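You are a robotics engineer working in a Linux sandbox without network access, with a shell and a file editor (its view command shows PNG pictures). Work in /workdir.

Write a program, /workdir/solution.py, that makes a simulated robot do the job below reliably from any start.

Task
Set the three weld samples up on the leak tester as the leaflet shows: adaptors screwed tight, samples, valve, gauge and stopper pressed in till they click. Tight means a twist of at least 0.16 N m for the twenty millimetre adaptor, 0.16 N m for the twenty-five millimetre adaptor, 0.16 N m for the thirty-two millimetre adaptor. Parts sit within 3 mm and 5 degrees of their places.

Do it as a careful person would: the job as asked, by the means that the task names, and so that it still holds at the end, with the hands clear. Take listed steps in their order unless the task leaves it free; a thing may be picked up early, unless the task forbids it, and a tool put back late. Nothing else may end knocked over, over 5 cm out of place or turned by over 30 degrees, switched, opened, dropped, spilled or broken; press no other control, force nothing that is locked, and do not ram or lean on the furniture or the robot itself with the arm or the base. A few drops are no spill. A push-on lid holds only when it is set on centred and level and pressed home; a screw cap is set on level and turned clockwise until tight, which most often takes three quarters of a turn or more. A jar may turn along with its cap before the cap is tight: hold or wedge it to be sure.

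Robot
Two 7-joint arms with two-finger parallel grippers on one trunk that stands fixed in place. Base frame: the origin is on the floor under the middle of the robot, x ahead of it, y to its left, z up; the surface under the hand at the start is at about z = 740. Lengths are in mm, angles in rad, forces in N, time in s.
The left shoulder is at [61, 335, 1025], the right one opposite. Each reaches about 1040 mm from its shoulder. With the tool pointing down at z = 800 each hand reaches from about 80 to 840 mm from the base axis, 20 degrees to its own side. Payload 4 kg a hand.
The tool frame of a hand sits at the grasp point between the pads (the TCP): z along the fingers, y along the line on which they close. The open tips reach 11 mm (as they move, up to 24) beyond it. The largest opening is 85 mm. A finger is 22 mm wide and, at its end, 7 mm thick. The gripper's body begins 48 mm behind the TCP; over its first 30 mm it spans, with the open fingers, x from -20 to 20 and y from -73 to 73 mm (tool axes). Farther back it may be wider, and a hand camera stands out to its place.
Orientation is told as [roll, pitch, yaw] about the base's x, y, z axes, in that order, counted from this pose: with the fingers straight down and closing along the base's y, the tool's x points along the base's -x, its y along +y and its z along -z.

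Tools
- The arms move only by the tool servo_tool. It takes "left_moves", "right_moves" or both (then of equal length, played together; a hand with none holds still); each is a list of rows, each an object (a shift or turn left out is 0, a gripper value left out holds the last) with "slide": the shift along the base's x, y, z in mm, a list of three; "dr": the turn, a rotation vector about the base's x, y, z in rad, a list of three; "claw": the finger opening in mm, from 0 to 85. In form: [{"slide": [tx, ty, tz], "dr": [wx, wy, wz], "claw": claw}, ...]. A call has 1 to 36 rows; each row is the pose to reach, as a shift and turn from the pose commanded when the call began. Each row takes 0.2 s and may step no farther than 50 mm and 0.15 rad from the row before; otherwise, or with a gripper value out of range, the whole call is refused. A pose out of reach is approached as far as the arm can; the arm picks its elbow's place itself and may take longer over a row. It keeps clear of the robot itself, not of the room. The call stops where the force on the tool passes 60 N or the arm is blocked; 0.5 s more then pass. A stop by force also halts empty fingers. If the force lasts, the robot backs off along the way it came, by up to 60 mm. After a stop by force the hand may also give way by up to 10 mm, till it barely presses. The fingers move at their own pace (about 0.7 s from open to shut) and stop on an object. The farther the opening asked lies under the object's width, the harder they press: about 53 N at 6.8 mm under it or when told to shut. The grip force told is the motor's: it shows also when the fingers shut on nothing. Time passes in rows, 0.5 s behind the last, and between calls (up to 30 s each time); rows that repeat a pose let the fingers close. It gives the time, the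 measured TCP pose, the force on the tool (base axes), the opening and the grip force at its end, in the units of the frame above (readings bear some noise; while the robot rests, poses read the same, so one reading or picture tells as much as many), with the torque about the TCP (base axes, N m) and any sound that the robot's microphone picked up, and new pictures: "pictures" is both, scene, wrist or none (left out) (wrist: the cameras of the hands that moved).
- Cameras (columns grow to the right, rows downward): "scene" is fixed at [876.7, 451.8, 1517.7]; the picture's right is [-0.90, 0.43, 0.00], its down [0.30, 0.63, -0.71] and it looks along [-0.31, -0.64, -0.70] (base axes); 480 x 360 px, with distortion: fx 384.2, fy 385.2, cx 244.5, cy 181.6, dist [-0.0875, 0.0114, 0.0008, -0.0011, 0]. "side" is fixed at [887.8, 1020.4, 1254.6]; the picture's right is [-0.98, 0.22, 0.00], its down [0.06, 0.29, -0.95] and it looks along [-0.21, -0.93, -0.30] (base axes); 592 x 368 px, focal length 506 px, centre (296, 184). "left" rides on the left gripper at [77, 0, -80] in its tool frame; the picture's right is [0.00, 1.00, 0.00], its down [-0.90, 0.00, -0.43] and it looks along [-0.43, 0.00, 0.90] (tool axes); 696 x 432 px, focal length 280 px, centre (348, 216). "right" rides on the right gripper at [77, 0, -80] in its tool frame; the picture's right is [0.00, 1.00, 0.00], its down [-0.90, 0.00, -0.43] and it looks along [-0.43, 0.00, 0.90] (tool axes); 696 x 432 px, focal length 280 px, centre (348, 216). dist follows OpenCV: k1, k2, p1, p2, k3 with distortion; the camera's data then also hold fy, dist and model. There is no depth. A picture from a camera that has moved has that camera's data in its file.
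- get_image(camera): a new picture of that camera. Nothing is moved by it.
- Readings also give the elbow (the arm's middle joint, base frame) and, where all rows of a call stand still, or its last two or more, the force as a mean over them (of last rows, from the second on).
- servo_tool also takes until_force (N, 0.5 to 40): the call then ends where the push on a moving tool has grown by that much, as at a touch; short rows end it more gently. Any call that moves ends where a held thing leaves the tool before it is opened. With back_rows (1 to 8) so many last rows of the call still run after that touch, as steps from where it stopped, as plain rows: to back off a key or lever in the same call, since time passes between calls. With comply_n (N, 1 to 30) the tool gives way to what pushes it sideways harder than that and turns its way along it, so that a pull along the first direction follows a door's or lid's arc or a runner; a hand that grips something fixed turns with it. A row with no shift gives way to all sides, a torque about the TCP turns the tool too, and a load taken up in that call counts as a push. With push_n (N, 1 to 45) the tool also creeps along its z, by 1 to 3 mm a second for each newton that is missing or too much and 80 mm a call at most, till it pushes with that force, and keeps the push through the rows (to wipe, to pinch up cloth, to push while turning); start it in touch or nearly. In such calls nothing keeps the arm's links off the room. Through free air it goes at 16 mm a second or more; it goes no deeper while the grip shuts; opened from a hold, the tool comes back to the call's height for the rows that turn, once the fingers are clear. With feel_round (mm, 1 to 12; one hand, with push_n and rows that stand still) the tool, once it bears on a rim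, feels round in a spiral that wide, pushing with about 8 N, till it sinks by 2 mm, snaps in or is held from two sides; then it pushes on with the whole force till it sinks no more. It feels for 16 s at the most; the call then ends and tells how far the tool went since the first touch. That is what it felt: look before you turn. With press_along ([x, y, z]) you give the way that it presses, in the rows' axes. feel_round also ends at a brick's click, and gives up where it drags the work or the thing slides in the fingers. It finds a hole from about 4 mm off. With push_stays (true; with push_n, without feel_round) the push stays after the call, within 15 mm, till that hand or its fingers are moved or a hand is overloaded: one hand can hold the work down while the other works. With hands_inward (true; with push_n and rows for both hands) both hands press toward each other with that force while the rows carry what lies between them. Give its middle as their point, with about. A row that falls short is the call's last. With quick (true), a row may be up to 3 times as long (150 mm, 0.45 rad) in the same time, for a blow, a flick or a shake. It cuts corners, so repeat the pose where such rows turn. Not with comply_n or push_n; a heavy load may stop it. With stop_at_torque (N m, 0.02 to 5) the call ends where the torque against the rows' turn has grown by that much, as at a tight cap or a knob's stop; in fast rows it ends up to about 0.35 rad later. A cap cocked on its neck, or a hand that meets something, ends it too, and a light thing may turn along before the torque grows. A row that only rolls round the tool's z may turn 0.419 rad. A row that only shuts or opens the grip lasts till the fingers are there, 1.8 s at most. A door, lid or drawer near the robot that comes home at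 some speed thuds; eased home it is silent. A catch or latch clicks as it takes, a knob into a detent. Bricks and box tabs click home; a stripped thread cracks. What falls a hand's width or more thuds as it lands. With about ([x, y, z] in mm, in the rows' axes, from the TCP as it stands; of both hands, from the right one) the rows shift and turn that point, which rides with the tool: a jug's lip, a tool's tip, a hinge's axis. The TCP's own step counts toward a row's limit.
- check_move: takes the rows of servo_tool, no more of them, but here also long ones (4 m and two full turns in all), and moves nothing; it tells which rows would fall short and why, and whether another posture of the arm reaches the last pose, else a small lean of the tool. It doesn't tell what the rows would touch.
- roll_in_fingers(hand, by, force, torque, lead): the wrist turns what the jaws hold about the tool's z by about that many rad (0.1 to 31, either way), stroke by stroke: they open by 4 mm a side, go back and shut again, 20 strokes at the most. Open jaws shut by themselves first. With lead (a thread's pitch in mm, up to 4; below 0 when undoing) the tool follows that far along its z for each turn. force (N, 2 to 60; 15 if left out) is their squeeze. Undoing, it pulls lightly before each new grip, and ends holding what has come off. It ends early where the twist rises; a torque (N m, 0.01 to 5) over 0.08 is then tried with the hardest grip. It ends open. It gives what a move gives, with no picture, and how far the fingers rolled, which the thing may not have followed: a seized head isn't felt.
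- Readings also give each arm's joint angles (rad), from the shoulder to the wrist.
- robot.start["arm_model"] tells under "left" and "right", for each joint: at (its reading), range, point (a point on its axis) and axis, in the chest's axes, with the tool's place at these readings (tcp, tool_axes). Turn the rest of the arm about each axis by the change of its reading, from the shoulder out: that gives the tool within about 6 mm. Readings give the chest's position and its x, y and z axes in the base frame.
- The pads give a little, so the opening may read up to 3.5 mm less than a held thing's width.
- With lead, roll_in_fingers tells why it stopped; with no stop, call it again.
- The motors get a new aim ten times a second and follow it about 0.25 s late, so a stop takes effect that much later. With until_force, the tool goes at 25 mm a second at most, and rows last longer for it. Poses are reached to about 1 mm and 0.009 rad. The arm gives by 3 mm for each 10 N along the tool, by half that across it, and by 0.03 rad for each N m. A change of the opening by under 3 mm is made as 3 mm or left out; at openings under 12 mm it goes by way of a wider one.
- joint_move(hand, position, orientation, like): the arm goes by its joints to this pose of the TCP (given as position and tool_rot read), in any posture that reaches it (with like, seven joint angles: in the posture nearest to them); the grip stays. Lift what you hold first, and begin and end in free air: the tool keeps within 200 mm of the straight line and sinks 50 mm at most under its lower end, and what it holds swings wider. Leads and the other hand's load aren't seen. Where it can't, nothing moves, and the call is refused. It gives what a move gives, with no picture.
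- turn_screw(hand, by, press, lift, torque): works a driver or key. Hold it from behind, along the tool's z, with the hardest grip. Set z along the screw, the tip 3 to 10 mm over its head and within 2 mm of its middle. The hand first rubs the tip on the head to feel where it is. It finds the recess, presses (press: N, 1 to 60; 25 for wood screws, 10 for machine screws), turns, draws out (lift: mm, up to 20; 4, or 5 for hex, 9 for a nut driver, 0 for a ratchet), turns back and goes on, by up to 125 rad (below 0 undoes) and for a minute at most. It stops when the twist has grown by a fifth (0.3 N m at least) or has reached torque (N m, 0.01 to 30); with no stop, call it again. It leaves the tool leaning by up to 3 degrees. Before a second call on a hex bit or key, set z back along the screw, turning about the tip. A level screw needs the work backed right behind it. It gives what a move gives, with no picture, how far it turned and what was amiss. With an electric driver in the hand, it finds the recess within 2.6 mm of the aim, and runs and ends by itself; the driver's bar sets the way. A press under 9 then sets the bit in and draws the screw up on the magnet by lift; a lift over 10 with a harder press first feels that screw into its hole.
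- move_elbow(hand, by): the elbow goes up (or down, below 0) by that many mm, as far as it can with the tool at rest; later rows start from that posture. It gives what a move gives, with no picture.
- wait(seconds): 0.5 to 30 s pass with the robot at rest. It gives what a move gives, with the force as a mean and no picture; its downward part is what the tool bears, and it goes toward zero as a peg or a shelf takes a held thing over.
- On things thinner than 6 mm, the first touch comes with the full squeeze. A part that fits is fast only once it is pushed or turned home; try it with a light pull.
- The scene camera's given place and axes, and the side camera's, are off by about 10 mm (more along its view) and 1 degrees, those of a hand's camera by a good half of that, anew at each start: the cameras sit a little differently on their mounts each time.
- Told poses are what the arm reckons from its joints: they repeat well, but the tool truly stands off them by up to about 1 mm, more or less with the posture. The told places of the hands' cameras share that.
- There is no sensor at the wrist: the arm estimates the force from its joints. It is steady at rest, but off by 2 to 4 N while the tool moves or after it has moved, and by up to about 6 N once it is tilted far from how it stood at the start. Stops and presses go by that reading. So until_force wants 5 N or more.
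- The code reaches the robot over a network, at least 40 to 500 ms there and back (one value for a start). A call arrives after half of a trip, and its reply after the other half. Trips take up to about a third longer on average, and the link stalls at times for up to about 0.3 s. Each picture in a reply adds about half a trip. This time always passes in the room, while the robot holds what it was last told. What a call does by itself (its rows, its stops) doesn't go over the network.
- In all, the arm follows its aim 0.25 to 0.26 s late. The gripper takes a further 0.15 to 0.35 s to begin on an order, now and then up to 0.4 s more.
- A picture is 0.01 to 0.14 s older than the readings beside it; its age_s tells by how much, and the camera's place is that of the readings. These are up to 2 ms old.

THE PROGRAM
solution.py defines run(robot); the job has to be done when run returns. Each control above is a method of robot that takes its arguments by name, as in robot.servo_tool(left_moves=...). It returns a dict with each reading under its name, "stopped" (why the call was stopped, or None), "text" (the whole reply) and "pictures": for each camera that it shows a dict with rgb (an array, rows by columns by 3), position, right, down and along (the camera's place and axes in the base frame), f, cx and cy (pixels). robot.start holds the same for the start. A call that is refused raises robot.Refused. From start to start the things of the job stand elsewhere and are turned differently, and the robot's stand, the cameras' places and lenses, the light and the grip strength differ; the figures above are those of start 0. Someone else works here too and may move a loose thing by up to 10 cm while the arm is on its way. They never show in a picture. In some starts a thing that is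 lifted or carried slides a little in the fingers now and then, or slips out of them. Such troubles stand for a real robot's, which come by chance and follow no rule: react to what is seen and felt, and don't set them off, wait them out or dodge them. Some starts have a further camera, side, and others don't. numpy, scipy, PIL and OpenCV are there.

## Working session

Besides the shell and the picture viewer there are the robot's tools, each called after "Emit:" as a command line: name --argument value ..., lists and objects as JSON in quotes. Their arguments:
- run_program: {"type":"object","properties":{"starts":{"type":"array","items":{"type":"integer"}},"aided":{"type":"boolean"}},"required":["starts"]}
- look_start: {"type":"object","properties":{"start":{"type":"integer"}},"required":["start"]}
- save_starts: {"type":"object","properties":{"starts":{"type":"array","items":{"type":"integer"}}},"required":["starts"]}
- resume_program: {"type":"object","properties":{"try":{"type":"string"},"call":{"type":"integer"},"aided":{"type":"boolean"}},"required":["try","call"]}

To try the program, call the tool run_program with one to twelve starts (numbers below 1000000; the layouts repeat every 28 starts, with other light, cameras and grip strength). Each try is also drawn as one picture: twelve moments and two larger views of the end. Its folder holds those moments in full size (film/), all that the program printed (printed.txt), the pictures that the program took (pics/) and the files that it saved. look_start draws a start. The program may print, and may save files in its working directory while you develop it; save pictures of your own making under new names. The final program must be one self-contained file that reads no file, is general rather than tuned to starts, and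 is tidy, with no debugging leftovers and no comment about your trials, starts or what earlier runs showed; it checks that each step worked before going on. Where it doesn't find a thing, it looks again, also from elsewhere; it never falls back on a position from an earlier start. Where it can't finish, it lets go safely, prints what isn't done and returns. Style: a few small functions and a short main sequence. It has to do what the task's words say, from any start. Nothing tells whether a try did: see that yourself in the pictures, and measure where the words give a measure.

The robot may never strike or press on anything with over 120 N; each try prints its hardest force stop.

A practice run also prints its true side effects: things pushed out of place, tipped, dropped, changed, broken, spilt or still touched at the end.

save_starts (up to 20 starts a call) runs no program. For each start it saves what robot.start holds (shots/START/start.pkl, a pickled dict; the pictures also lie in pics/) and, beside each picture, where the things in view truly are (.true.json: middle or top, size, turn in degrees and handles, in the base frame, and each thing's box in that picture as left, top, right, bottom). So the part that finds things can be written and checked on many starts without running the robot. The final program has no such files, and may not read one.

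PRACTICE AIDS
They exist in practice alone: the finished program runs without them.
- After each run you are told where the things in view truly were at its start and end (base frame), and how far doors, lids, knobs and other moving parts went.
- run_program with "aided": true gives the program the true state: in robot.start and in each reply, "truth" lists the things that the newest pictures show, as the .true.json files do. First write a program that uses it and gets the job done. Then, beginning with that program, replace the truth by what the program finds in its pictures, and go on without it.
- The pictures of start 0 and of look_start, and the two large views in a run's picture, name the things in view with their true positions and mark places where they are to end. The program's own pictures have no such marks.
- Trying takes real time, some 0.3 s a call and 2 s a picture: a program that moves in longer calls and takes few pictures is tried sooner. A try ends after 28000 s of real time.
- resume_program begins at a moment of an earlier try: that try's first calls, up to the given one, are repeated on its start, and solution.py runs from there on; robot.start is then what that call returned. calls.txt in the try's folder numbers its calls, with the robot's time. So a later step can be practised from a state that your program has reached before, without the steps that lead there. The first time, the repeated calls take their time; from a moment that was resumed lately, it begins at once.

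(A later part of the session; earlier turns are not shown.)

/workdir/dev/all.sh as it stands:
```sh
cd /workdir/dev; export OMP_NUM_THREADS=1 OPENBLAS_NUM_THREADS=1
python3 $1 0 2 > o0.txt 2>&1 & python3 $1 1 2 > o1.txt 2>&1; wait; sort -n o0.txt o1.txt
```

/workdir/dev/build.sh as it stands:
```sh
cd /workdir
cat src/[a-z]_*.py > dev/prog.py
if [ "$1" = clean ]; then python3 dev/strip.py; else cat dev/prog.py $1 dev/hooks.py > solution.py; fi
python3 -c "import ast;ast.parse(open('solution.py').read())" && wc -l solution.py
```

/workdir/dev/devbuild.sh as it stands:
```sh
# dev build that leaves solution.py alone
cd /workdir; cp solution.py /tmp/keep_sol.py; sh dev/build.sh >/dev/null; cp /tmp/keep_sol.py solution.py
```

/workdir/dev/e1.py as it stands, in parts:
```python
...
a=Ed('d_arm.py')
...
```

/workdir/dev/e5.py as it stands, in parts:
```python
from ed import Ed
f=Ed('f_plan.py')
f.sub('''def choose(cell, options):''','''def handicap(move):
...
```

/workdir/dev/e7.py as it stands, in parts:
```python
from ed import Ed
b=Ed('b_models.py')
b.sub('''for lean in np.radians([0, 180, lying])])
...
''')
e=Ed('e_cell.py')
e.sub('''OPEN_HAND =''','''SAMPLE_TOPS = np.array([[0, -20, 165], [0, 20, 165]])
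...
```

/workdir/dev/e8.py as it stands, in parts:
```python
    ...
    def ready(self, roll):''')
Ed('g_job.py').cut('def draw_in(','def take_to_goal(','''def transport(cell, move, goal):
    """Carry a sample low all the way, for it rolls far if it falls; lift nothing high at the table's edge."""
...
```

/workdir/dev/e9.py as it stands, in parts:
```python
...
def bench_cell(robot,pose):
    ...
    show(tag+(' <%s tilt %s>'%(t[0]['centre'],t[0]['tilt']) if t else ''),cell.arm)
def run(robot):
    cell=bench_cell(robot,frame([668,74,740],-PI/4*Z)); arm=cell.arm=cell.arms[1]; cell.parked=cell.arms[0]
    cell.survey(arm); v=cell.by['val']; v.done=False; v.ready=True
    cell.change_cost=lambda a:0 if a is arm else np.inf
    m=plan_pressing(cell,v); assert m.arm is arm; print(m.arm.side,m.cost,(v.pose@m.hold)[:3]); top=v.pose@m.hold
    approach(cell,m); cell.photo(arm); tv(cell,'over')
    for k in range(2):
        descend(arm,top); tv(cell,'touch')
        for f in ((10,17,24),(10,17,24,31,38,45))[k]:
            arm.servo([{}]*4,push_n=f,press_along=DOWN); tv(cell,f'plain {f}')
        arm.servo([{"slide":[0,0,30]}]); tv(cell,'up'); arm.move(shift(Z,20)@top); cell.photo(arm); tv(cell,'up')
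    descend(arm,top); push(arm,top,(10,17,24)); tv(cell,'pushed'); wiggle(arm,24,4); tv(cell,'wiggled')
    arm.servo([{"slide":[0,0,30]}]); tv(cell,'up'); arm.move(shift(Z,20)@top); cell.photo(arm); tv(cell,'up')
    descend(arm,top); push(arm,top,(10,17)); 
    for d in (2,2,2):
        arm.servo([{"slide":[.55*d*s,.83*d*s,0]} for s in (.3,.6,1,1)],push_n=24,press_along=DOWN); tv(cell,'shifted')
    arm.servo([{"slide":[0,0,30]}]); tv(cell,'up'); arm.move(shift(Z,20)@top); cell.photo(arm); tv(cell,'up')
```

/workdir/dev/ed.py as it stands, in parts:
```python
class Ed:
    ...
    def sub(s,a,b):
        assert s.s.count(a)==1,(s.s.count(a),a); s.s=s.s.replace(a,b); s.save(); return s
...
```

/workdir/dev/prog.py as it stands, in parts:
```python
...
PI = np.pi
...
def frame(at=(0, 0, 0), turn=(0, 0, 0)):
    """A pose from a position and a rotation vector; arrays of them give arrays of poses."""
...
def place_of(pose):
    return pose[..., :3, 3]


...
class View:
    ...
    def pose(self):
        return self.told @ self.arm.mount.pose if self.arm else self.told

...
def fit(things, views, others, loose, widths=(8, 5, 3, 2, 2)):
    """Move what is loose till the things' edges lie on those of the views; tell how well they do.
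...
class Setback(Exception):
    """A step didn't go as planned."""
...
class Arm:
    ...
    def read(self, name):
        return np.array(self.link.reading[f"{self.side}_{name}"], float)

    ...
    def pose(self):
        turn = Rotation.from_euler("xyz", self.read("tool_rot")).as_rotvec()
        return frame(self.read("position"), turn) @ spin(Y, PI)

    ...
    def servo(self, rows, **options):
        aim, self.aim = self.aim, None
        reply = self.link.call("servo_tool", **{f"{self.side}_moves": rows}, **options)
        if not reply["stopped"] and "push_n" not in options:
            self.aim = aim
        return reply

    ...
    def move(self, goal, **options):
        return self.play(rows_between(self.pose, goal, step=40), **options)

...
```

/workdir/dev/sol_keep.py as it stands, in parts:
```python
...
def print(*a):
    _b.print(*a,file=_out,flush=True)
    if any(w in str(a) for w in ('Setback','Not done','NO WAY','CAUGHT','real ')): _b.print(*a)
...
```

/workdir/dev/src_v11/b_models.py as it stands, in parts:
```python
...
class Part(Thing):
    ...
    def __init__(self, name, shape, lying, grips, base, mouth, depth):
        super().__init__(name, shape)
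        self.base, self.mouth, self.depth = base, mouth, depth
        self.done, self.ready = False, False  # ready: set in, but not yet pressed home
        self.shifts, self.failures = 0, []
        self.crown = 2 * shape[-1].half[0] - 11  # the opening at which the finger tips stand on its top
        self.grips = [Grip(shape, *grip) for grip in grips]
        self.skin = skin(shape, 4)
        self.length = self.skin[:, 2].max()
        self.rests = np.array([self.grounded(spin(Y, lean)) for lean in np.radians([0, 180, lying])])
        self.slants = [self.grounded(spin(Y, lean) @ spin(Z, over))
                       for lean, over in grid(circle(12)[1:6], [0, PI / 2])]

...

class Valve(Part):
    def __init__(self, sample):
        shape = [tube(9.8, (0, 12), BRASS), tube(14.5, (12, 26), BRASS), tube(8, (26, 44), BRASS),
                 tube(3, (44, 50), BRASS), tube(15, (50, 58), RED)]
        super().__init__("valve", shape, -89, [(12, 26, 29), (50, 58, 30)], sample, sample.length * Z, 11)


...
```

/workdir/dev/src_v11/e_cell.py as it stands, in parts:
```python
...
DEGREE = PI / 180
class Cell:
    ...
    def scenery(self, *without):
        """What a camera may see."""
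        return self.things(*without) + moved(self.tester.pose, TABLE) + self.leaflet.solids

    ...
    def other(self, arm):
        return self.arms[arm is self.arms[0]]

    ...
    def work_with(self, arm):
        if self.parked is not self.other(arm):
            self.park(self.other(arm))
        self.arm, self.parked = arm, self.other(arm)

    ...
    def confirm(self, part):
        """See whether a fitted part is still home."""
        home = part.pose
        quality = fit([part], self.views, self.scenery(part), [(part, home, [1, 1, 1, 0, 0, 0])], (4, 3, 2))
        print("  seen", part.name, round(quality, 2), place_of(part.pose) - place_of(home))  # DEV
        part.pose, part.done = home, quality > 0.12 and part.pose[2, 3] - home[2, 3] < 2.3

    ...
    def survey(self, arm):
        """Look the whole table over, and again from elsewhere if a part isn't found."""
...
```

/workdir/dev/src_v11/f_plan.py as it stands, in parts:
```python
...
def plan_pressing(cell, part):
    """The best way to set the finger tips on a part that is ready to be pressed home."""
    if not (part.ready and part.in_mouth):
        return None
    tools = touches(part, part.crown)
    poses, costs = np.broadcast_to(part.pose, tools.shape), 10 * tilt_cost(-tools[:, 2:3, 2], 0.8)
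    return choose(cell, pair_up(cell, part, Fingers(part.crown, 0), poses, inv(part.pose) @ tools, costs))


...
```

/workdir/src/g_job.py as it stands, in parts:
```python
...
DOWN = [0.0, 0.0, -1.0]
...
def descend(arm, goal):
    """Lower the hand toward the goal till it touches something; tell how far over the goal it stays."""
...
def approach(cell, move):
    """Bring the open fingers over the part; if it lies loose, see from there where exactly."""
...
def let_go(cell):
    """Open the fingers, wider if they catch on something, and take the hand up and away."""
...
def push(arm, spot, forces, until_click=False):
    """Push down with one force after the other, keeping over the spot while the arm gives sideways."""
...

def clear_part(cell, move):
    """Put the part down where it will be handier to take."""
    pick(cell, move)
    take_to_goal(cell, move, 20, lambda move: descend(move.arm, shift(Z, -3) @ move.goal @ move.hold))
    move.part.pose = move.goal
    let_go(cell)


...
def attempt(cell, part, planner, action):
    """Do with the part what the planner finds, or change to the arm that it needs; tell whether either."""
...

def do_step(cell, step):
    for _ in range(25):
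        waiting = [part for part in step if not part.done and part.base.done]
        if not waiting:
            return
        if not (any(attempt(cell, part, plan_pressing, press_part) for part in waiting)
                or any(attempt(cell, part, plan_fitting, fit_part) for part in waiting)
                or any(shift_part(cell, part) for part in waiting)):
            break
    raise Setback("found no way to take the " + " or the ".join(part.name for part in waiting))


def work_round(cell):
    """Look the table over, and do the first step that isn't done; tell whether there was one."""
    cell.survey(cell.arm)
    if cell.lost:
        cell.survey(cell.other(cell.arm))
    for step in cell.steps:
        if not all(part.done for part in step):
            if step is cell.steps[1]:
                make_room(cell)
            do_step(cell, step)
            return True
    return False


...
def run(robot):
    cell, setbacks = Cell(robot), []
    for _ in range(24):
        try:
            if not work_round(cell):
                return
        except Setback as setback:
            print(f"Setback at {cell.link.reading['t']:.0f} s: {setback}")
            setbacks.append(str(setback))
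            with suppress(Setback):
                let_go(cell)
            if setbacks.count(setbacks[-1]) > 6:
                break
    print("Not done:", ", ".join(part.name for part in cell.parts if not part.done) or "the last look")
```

```bash
cd /workdir/dev; cat > /tmp/e.py <<'E'
from ed import Ed
e=Ed('b_models.py')
e.sub("        self.shifts, self.failures = 0, []\n","        self.shifts, self.failures, self.lean = 0, [], np.zeros(3)\n")
e.sub('''class Valve(Part):
''','''class Valve(Part):
    """Its plug is so slim that it can sit canted even when it has clicked."""

''')
e=Ed('e_cell.py')
e.sub('''        """See whether a fitted part is still home."""
        home = part.pose
        quality = fit([part], self.views, self.scenery(part), [(part, home, [1, 1, 1, 0, 0, 0])], (4, 3, 2))
        print("  seen", part.name, round(quality, 2), place_of(part.pose) - place_of(home))  # DEV
''','''        """See whether a fitted part is still home, and how it leans."""
        home, cant = part.pose, 3 * DEGREE * isinstance(part, Valve)
        quality = fit([part], self.views, self.scenery(part), [(part, home, [1, 1, 1, cant, cant, 0])], (4, 3, 2))
        part.lean = part.pose[:3, 2] * [1, 1, 0]
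        print("  seen", part.name, round(quality, 2), place_of(part.pose) - place_of(home), part.lean / DEGREE)  # DEV
''')
e=Ed('f_plan.py')
e.sub('''    """The best way to set the finger tips on a part that is ready to be pressed home."""
    if not (part.ready and part.in_mouth):
        return None
''','''    """The best way to set the finger tips on a part that stands in its base's mouth."""
''')
e=Ed('g_job.py')
e.sub('''        if not waiting:
            return
        if not (any(attempt(cell, part, plan_pressing, press_part) for part in waiting)
''','''        if not waiting:
            return
        if not (any(attempt(cell, part, plan_pressing, press_part) for part in waiting if part.ready and part.in_mouth)
''')
e.sub('''def clear_part(cell, move):''','''def straighten_part(cell, move):
    """Set the finger tips on a canted part, and draw its top over its foot."""
    arm, part, top = move.arm, move.part, move.part.pose @ move.hold
    approach(cell, move)
    descend(arm, frame(part.lean * part.length) @ top)
    push(arm, top, [14] * 4 + [4])
    arm.servo([{"slide": [0, 0, 45]}])
    let_go(cell)


def clear_part(cell, move):''')
e.sub('''            do_step(cell, step)
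            return True
    return False
''','''            do_step(cell, step)
            return True
    canted = [part for part in cell.parts if norm(part.lean) > 2.6 * DEGREE]
    for part in canted:
        if not attempt(cell, part, plan_pressing, straighten_part):
            raise Setback(f"found no way to set the {part.name} upright")
    return bool(canted)
''')
e.sub('''"""Look the table over, and do the first step that isn't done; tell whether there was one."""''','''"""Look the table over; do the first open step, or else right what leans. Tell whether there was work."""''')
e.sub('or "the last look")','or "the last check")')
E
PYTHONPATH=. python3 /tmp/e.py; python3 - <<'E'
s=open('e9.py').read()
s=s[:s.index('def run(robot)')]+'''def run(robot):
    global show
    cell=bench_cell(robot,frame([668,74,740],-PI/4*Z)); arm=cell.arm=cell.arms[1]; cell.parked=cell.arms[0]
    old=show
    def show(tag,arm,goal=None):
        t=[t for t in cell.link.reading['truth'] if 'valve' in t['name']]
        old(tag+(' <%s tilt %s>'%(t[0]['centre'],t[0]['tilt']) if t else ''),arm,goal)
    v=cell.by['val']; rng=np.random.default_rng(1)
    for k in range(6):
        for n in range(5):
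            if not work_round(cell): break
        show(f'RESULT after {n} rounds',cell.arm)
        if k==2: cell.work_with(cell.other(cell.arm)); cell.survey(cell.arm)
        cell.change_cost=lambda a:0 if a is cell.arm else np.inf
        m=plan_pressing(cell,v); top=v.pose@m.hold; a=cell.arm; approach(cell,m); descend(a,top); push(a,top,(10,17))
        b=k*2.2+2; d=np.array([np.cos(b),np.sin(b),0])*6.5
        a.servo([{"slide":(d*s).tolist()} for s in (.2,.4,.6,.8,1,1)],push_n=17,press_along=DOWN); a.servo([{"slide":[0,0,45]}]); let_go(cell); show('CANTED',a)
'''
open('e10.py','w').write(s)
E
cd ..; sh dev/build.sh dev/e10.py
```

```text
1642 solution.py
```

Emit:
resume_program --try "041_start4001" --call 398 --aided true

```text
start 4001: the program ran to its end; ended at 1799 s after 297 calls; force stops 0; side effects: none; picture: runs/045_start4001/film.png
truly, at the start (base frame, mm): twenty millimetre adaptor middle [537.0, -215.0, 756.0], turned 86.0 degrees; twenty millimetre weld sample middle [622.0, 245.0, 753.0], turned 135.0 degrees; bleed valve middle [398.0, -123.0, 755.0], turned 58.0 degrees; twenty-five millimetre adaptor middle [536.0, 158.0, 756.0], turned 123.0 degrees; twenty-five millimetre weld sample middle [712.0, 330.0, 756.0], turned 101.0 degrees; pressure gauge middle [486.0, 100.0, 755.0], turned -130.0 degrees; thirty-two millimetre adaptor middle [795.0, 100.0, 756.0], turned -167.0 degrees; thirty-two millimetre weld sample middle [784.0, 215.0, 759.0], turned 22.0 degrees; blanking stopper middle [677.0, -17.0, 760.0], turned 156.0 degrees
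truly, at the end (base frame, mm): twenty millimetre adaptor middle [732.0, 138.0, 790.0], turned 167.0 degrees; twenty millimetre weld sample middle [732.0, 138.0, 830.0], turned 94.0 degrees; bleed valve middle [733.0, 139.0, 890.0], turned 104.0 degrees; twenty-five millimetre adaptor middle [668.0, 74.0, 790.0], turned 100.0 degrees; twenty-five millimetre weld sample middle [668.0, 74.0, 836.0], turned 89.0 degrees; pressure gauge middle [668.0, 74.0, 913.0], turned -136.0 degrees; thirty-two millimetre adaptor middle [605.0, 10.0, 790.0], turned 146.0 degrees; thirty-two millimetre weld sample middle [605.0, 10.0, 833.0], turned 164.0 degrees; blanking stopper middle [605.0, 10.0, 887.0], turned 129.0 degrees
real 487 cpu 27 18:01:48
```

```bash
cd /workdir; cp dev/clean_3.py solution.py; grep -v "seen stopper\|seen gauge\|calibrated\|push 10\|push 17" $(ls -d runs/04*_start4001 | tail -1)/dev.txt | cut -c1-110
```

```text
  seen valve 0.55 [ 0.3   0.45 -0.55] [-2.73 -3.87  0.  ]
  seen valve 0.51 [ 0.35 -0.09 -0.87] [-2.7  -3.23  0.  ]
  seen valve 0.5 [ 0.35  0.48 -0.61] [-3.16 -4.13  0.  ]
1256 straighten_part valve left 19.0 0.4 [9. 9.]
  descend <[731.0, 136.0, 891.0] tilt 5> 1263.8 [0.27 0.11 0.96] F [ 0.8 -0.7  1.4] T -0.13 gap 18.8 0.3  
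  push 14 <[732.0, 137.0, 890.0] tilt 2> 1265.8 [-1.03 -2.17 -0.24] F [ 0.8  2.1 13.2] T -0.2 gap 19.2 2.1  
  push 14 <[732.0, 137.0, 890.0] tilt 1> 1267.8 [-0.63 -1.47 -0.54] F [ 0.5  1.7 13.5] T -0.13 gap 19.2 2.0  
  push 14 <[732.0, 137.0, 890.0] tilt 1> 1269.7 [-0.13 -1.17 -0.74] F [-0.3  0.9 14.1] T -0.12 gap 19.2 2.6  
  push 14 <[732.0, 137.0, 890.0] tilt 1> 1271.7 [-0.13 -1.07 -0.74] F [-0.3  0.7 14.3] T -0.13 gap 19.2 2.0  
  push 4 <[731.0, 137.0, 890.0] tilt 1> 1273.7 [-1.53 -0.87 -0.84] F [0.9 1.5 3.7] T -0.18 gap 19.2 0.8  
  seen valve 0.5 [ 0.1  -0.23 -1.58] [-1.02  0.31  0.  ]
  RESULT after 2 rounds <[731.0, 138.0, 890.0] tilt 1> 1329.5 [ 696.3  212.8 1058.5] F [-0.1 -1.6  0.9] T 0.11
  descend <[731.0, 138.0, 890.0] tilt 1> 1338.1 [-0.24  0.06 -0.54] F [-0.5 -0.2 -1.9] T -0.14 gap 19.6 0.1  
  CANTED <[732.0, 138.0, 889.0] tilt 0> 1351.0 [ 478.8  207.3 1076.1] F [ 0.2  0.  -1.8] T -0.07 gap 19.6 0.0 
  seen valve 0.48 [ 0.21  0.12 -1.93] [-1.05  0.19  0.  ]
  RESULT after 0 rounds <[732.0, 138.0, 889.0] tilt 0> 1401.5 [ 567.2  140.2 1058.4] F [-2.6  1.  -3.6] T -0.0
  descend <[732.0, 138.0, 889.0] tilt 0> 1412.6 [ 0.06  0.24 -0.31] F [ 0.2  0.3 -1.8] T -0.1 gap 19.2 0.1  
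  CANTED <[732.0, 138.0, 889.0] tilt 0> 1424.0 [ 477.2  201.4 1076.7] F [-1.4  0.7 -2.5] T -0.17 gap 19.2 0.0 
  seen valve 0.49 [ 0.18 -0.19 -1.91] [0.08 0.57 0.  ]
  RESULT after 0 rounds <[732.0, 138.0, 889.0] tilt 0> 1473.6 [ 684.5  173.4 1084. ] F [ 0.5 -0.8 -0.2] T 0.11
  seen valve 0.55 [ 0.16  0.15 -1.94] [-0.22  0.06  0.  ]
  descend <[732.0, 138.0, 889.0] tilt 0> 1518.9 [ 0.34 -0.77  0.01] F [-2.6 -1.7  0.8] T 0.13 gap 19.2 0.1  
  CANTED <[733.0, 138.0, 890.0] tilt 3> 1530.7 [ 419.5  -82.2 1078. ] F [-1.1  0.6  2.2] T 0.06 gap 19.2 0.1  
  seen valve 0.57 [ 0.46 -0.07 -1.34] [2.15 1.46 0.  ]
1586 straighten_part valve right 19.0 1.6 [26. 26.]
  descend <[733.0, 138.0, 890.0] tilt 3> 1596.2 [-0.28 -0.2   0.31] F [-1.2 -1.6  0. ] T 0.16 gap 19.2 0.3  
  push 14 <[733.0, 139.0, 890.0] tilt 3> 1598.1 [2.   1.57 0.01] F [-5.6 -4.3 13.3] T 0.21 gap 19.2 0.7  
  push 14 <[733.0, 139.0, 890.0] tilt 3> 1600.1 [1.9  1.37 0.01] F [-4.  -2.3 13.7] T 0.17 gap 19.2 0.3  
  push 14 <[733.0, 138.0, 890.0] tilt 3> 1602.1 [1.4  1.07 0.01] F [-2.1 -1.  13.7] T 0.17 gap 19.2 0.7  
  push 14 <[733.0, 138.0, 890.0] tilt 2> 1604.1 [ 0.3   0.07 -0.19] F [-0.9 -0.4 13.7] T 0.13 gap 19.2 0.8  
  push 4 <[733.0, 138.0, 890.0] tilt 2> 1606.0 [ 1.2   0.67 -0.09] F [-2.7 -1.4  4. ] T 0.16 gap 19.2 0.0  
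  seen valve 0.54 [ 0.37  0.13 -1.15] [1.2  1.07 0.  ]
  RESULT after 1 rounds <[733.0, 138.0, 890.0] tilt 2> 1652.6 [ 601.2  116.9 1084.1] F [-1.1 -2.9 -0.9] T 0.44
  descend <[733.0, 138.0, 890.0] tilt 2> 1660.6 [-0.92 -0.15 -0.12] F [-1.6 -1.6  1.5] T 0.2 gap 19.2 0.0  
  CANTED <[732.0, 138.0, 890.0] tilt 2> 1672.3 [ 418.8  -82.1 1076.2] F [-1.7  0.3  0.5] T 0.11 gap 19.2 0.1  
  seen valve 0.55 [ 0.53 -0.21 -1.67] [0.94 1.9  0.  ]
  RESULT after 0 rounds <[732.0, 138.0, 890.0] tilt 2> 1720.7 [ 567.4   37.7 1059.3] F [-1.9 -1.1  0.1] T 0.2 
  descend <[733.0, 138.0, 890.0] tilt 2> 1732.1 [ 0.37  0.07 -0.01] F [-0.9 -1.8 -0.2] T 0.31 gap 19.6 0.1  
  CANTED <[732.0, 138.0, 889.0] tilt 0> 1743.7 [ 419.9  -82.6 1077.1] F [-1.8  0.5  0.1] T 0.03 gap 19.6 0.0  
  seen valve 0.54 [ 0.2   0.25 -2.13] [-0.29  0.14  0.  ]
  RESULT after 0 rounds <[732.0, 138.0, 889.0] tilt 0> 1777.5 [ 567.7  141.  1058.9] F [-1.6 -2.5 -0.5] T 0.32
  descend <[732.0, 138.0, 889.0] tilt 0> 1786.0 [-0.35  0.17 -0.31] F [-1.4 -2.   0.5] T 0.3 gap 19.2 0.0  
  CANTED <[733.0, 139.0, 890.0] tilt 4> 1798.7 [ 421.3  -81.8 1077.9] F [-2.  -0.3  2. ] T 0.17 gap 19.2 0.0  
real 487 cpu 27 18:01:48
```

```bash
cd /workdir; ls; ls dev | head -100; wc -l src/*.py solution.py; diff <(cat solution.py) dev/clean_3.py && echo same
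```

```text
dev
pics
runs
shots
solution.py
src
start0
all.sh
ba.py
base.py
bed.py
bed_old.txt
bed_out.txt
bench0.pkl
build.sh
cells
cells_old
clean_1.py
clean_2.py
clean_3.py
clean_run.py
data.py
devbuild.sh
e1.py
e10.py
e2.py
e3.py
e4.py
e5.py
e6.py
e7.py
e8.py
e9.py
ed.py
exp.py
f_ad.txt
f_samples.txt
f_sto.txt
f_tops.txt
fin.py
hooks.py
joints.py
kept.py
known.txt
lay.py
lint.py
m.png
m2.png
mk_exp.py
mont.py
moves.py
nopark12.pkl
nopark15.pkl
nopark16.pkl
nopark18.pkl
nopark2.pkl
nopark25.pkl
nopark26.pkl
nopark7.pkl
o0.txt
o1.txt
prog.py
resume_lib.py
slides.pkl
sol_keep.py
src_v1
src_v10
src_v11
src_v2
src_v3
src_v4
src_v5
src_v6
src_v7
src_v8
src_v9
state.py
strip.py
t1.py
t10.py
t11.py
t12.py
t13.py
t14.py
t15.py
t16.py
t17.py
t18.py
t18_b.txt
t18_c.txt
t18_new.txt
t18_v11.txt
t18v.py
t19.py
t2.py
t20.py
t21.py
t22.py
t23.py
t24.py
t25.py
t26.py
t27.py
t28.py
t29.py
t3.py
t30.py
   180 src/a_geometry.py
   178 src/b_models.py
   259 src/c_vision.py
   212 src/d_arm.py
   179 src/e_cell.py
   198 src/f_plan.py
   377 src/g_job.py
  1538 solution.py
  3121 total
same
```

```bash
cd /workdir; cp -r src dev/src_v12; sh dev/devbuild.sh; cd dev; time (sh all.sh t18.py > t18_v12.txt 2>&1); grep -c STUCK t18_v12.txt; wc -l t18_v12.txt; cd ..; sh dev/build.sh clean; python3 dev/lint.py; cp solution.py dev/clean_4.py; diff dev/clean_3.py dev/clean_4.py
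```

```text
0
28 t18_v12.txt
1553 solution.py
long find_edges 34
long fit 28
long guesses 30
long search 28
undefined set()
259c259
<         self.shifts, self.failures = 0, []
---
>         self.shifts, self.failures, self.lean = 0, [], np.zeros(3)
315a316,317
>     """Its plug is so slim that it can sit canted even when it has clicked."""
> 
955,957c957,960
<         """See whether a fitted part is still home."""
<         home = part.pose
<         quality = fit([part], self.views, self.scenery(part), [(part, home, [1, 1, 1, 0, 0, 0])], (4, 3, 2))
---
>         """See whether a fitted part is still home, and how it leans."""
>         home, cant = part.pose, 3 * DEGREE * isinstance(part, Valve)
>         quality = fit([part], self.views, self.scenery(part), [(part, home, [1, 1, 1, cant, cant, 0])], (4, 3, 2))
>         part.lean = part.pose[:3, 2] * [1, 1, 0]
1159,1161c1162
<     """The best way to set the finger tips on a part that is ready to be pressed home."""
<     if not (part.ready and part.in_mouth):
<         return None
---
>     """The best way to set the finger tips on a part that stands in its base's mouth."""
1442a1444,1453
> def straighten_part(cell, move):
>     """Set the finger tips on a canted part, and draw its top over its foot."""
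>     arm, part, top = move.arm, move.part, move.part.pose @ move.hold
>     approach(cell, move)
>     descend(arm, frame(part.lean * part.length) @ top)
>     push(arm, top, [14] * 4 + [4])
>     arm.servo([{"slide": [0, 0, 45]}])
>     let_go(cell)
> 
> 
1504c1515
<         if not (any(attempt(cell, part, plan_pressing, press_part) for part in waiting)
---
>         if not (any(attempt(cell, part, plan_pressing, press_part) for part in waiting if part.ready and part.in_mouth)
1512c1523
<     """Look the table over, and do the first step that isn't done; tell whether there was one."""
---
>     """Look the table over; do the first open step, or else right what leans. Tell whether there was work."""
1522c1533,1537
<     return False
---
>     canted = [part for part in cell.parts if norm(part.lean) > 2.6 * DEGREE]
>     for part in canted:
>         if not attempt(cell, part, plan_pressing, straighten_part):
>             raise Setback(f"found no way to set the {part.name} upright")
>     return bool(canted)
1538c1553
<     print("Not done:", ", ".join(part.name for part in cell.parts if not part.done) or "the last look")
---
>     print("Not done:", ", ".join(part.name for part in cell.parts if not part.done) or "the last check")
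real	1m55.293s
user	3m34.298s
sys	0m3.751s
```

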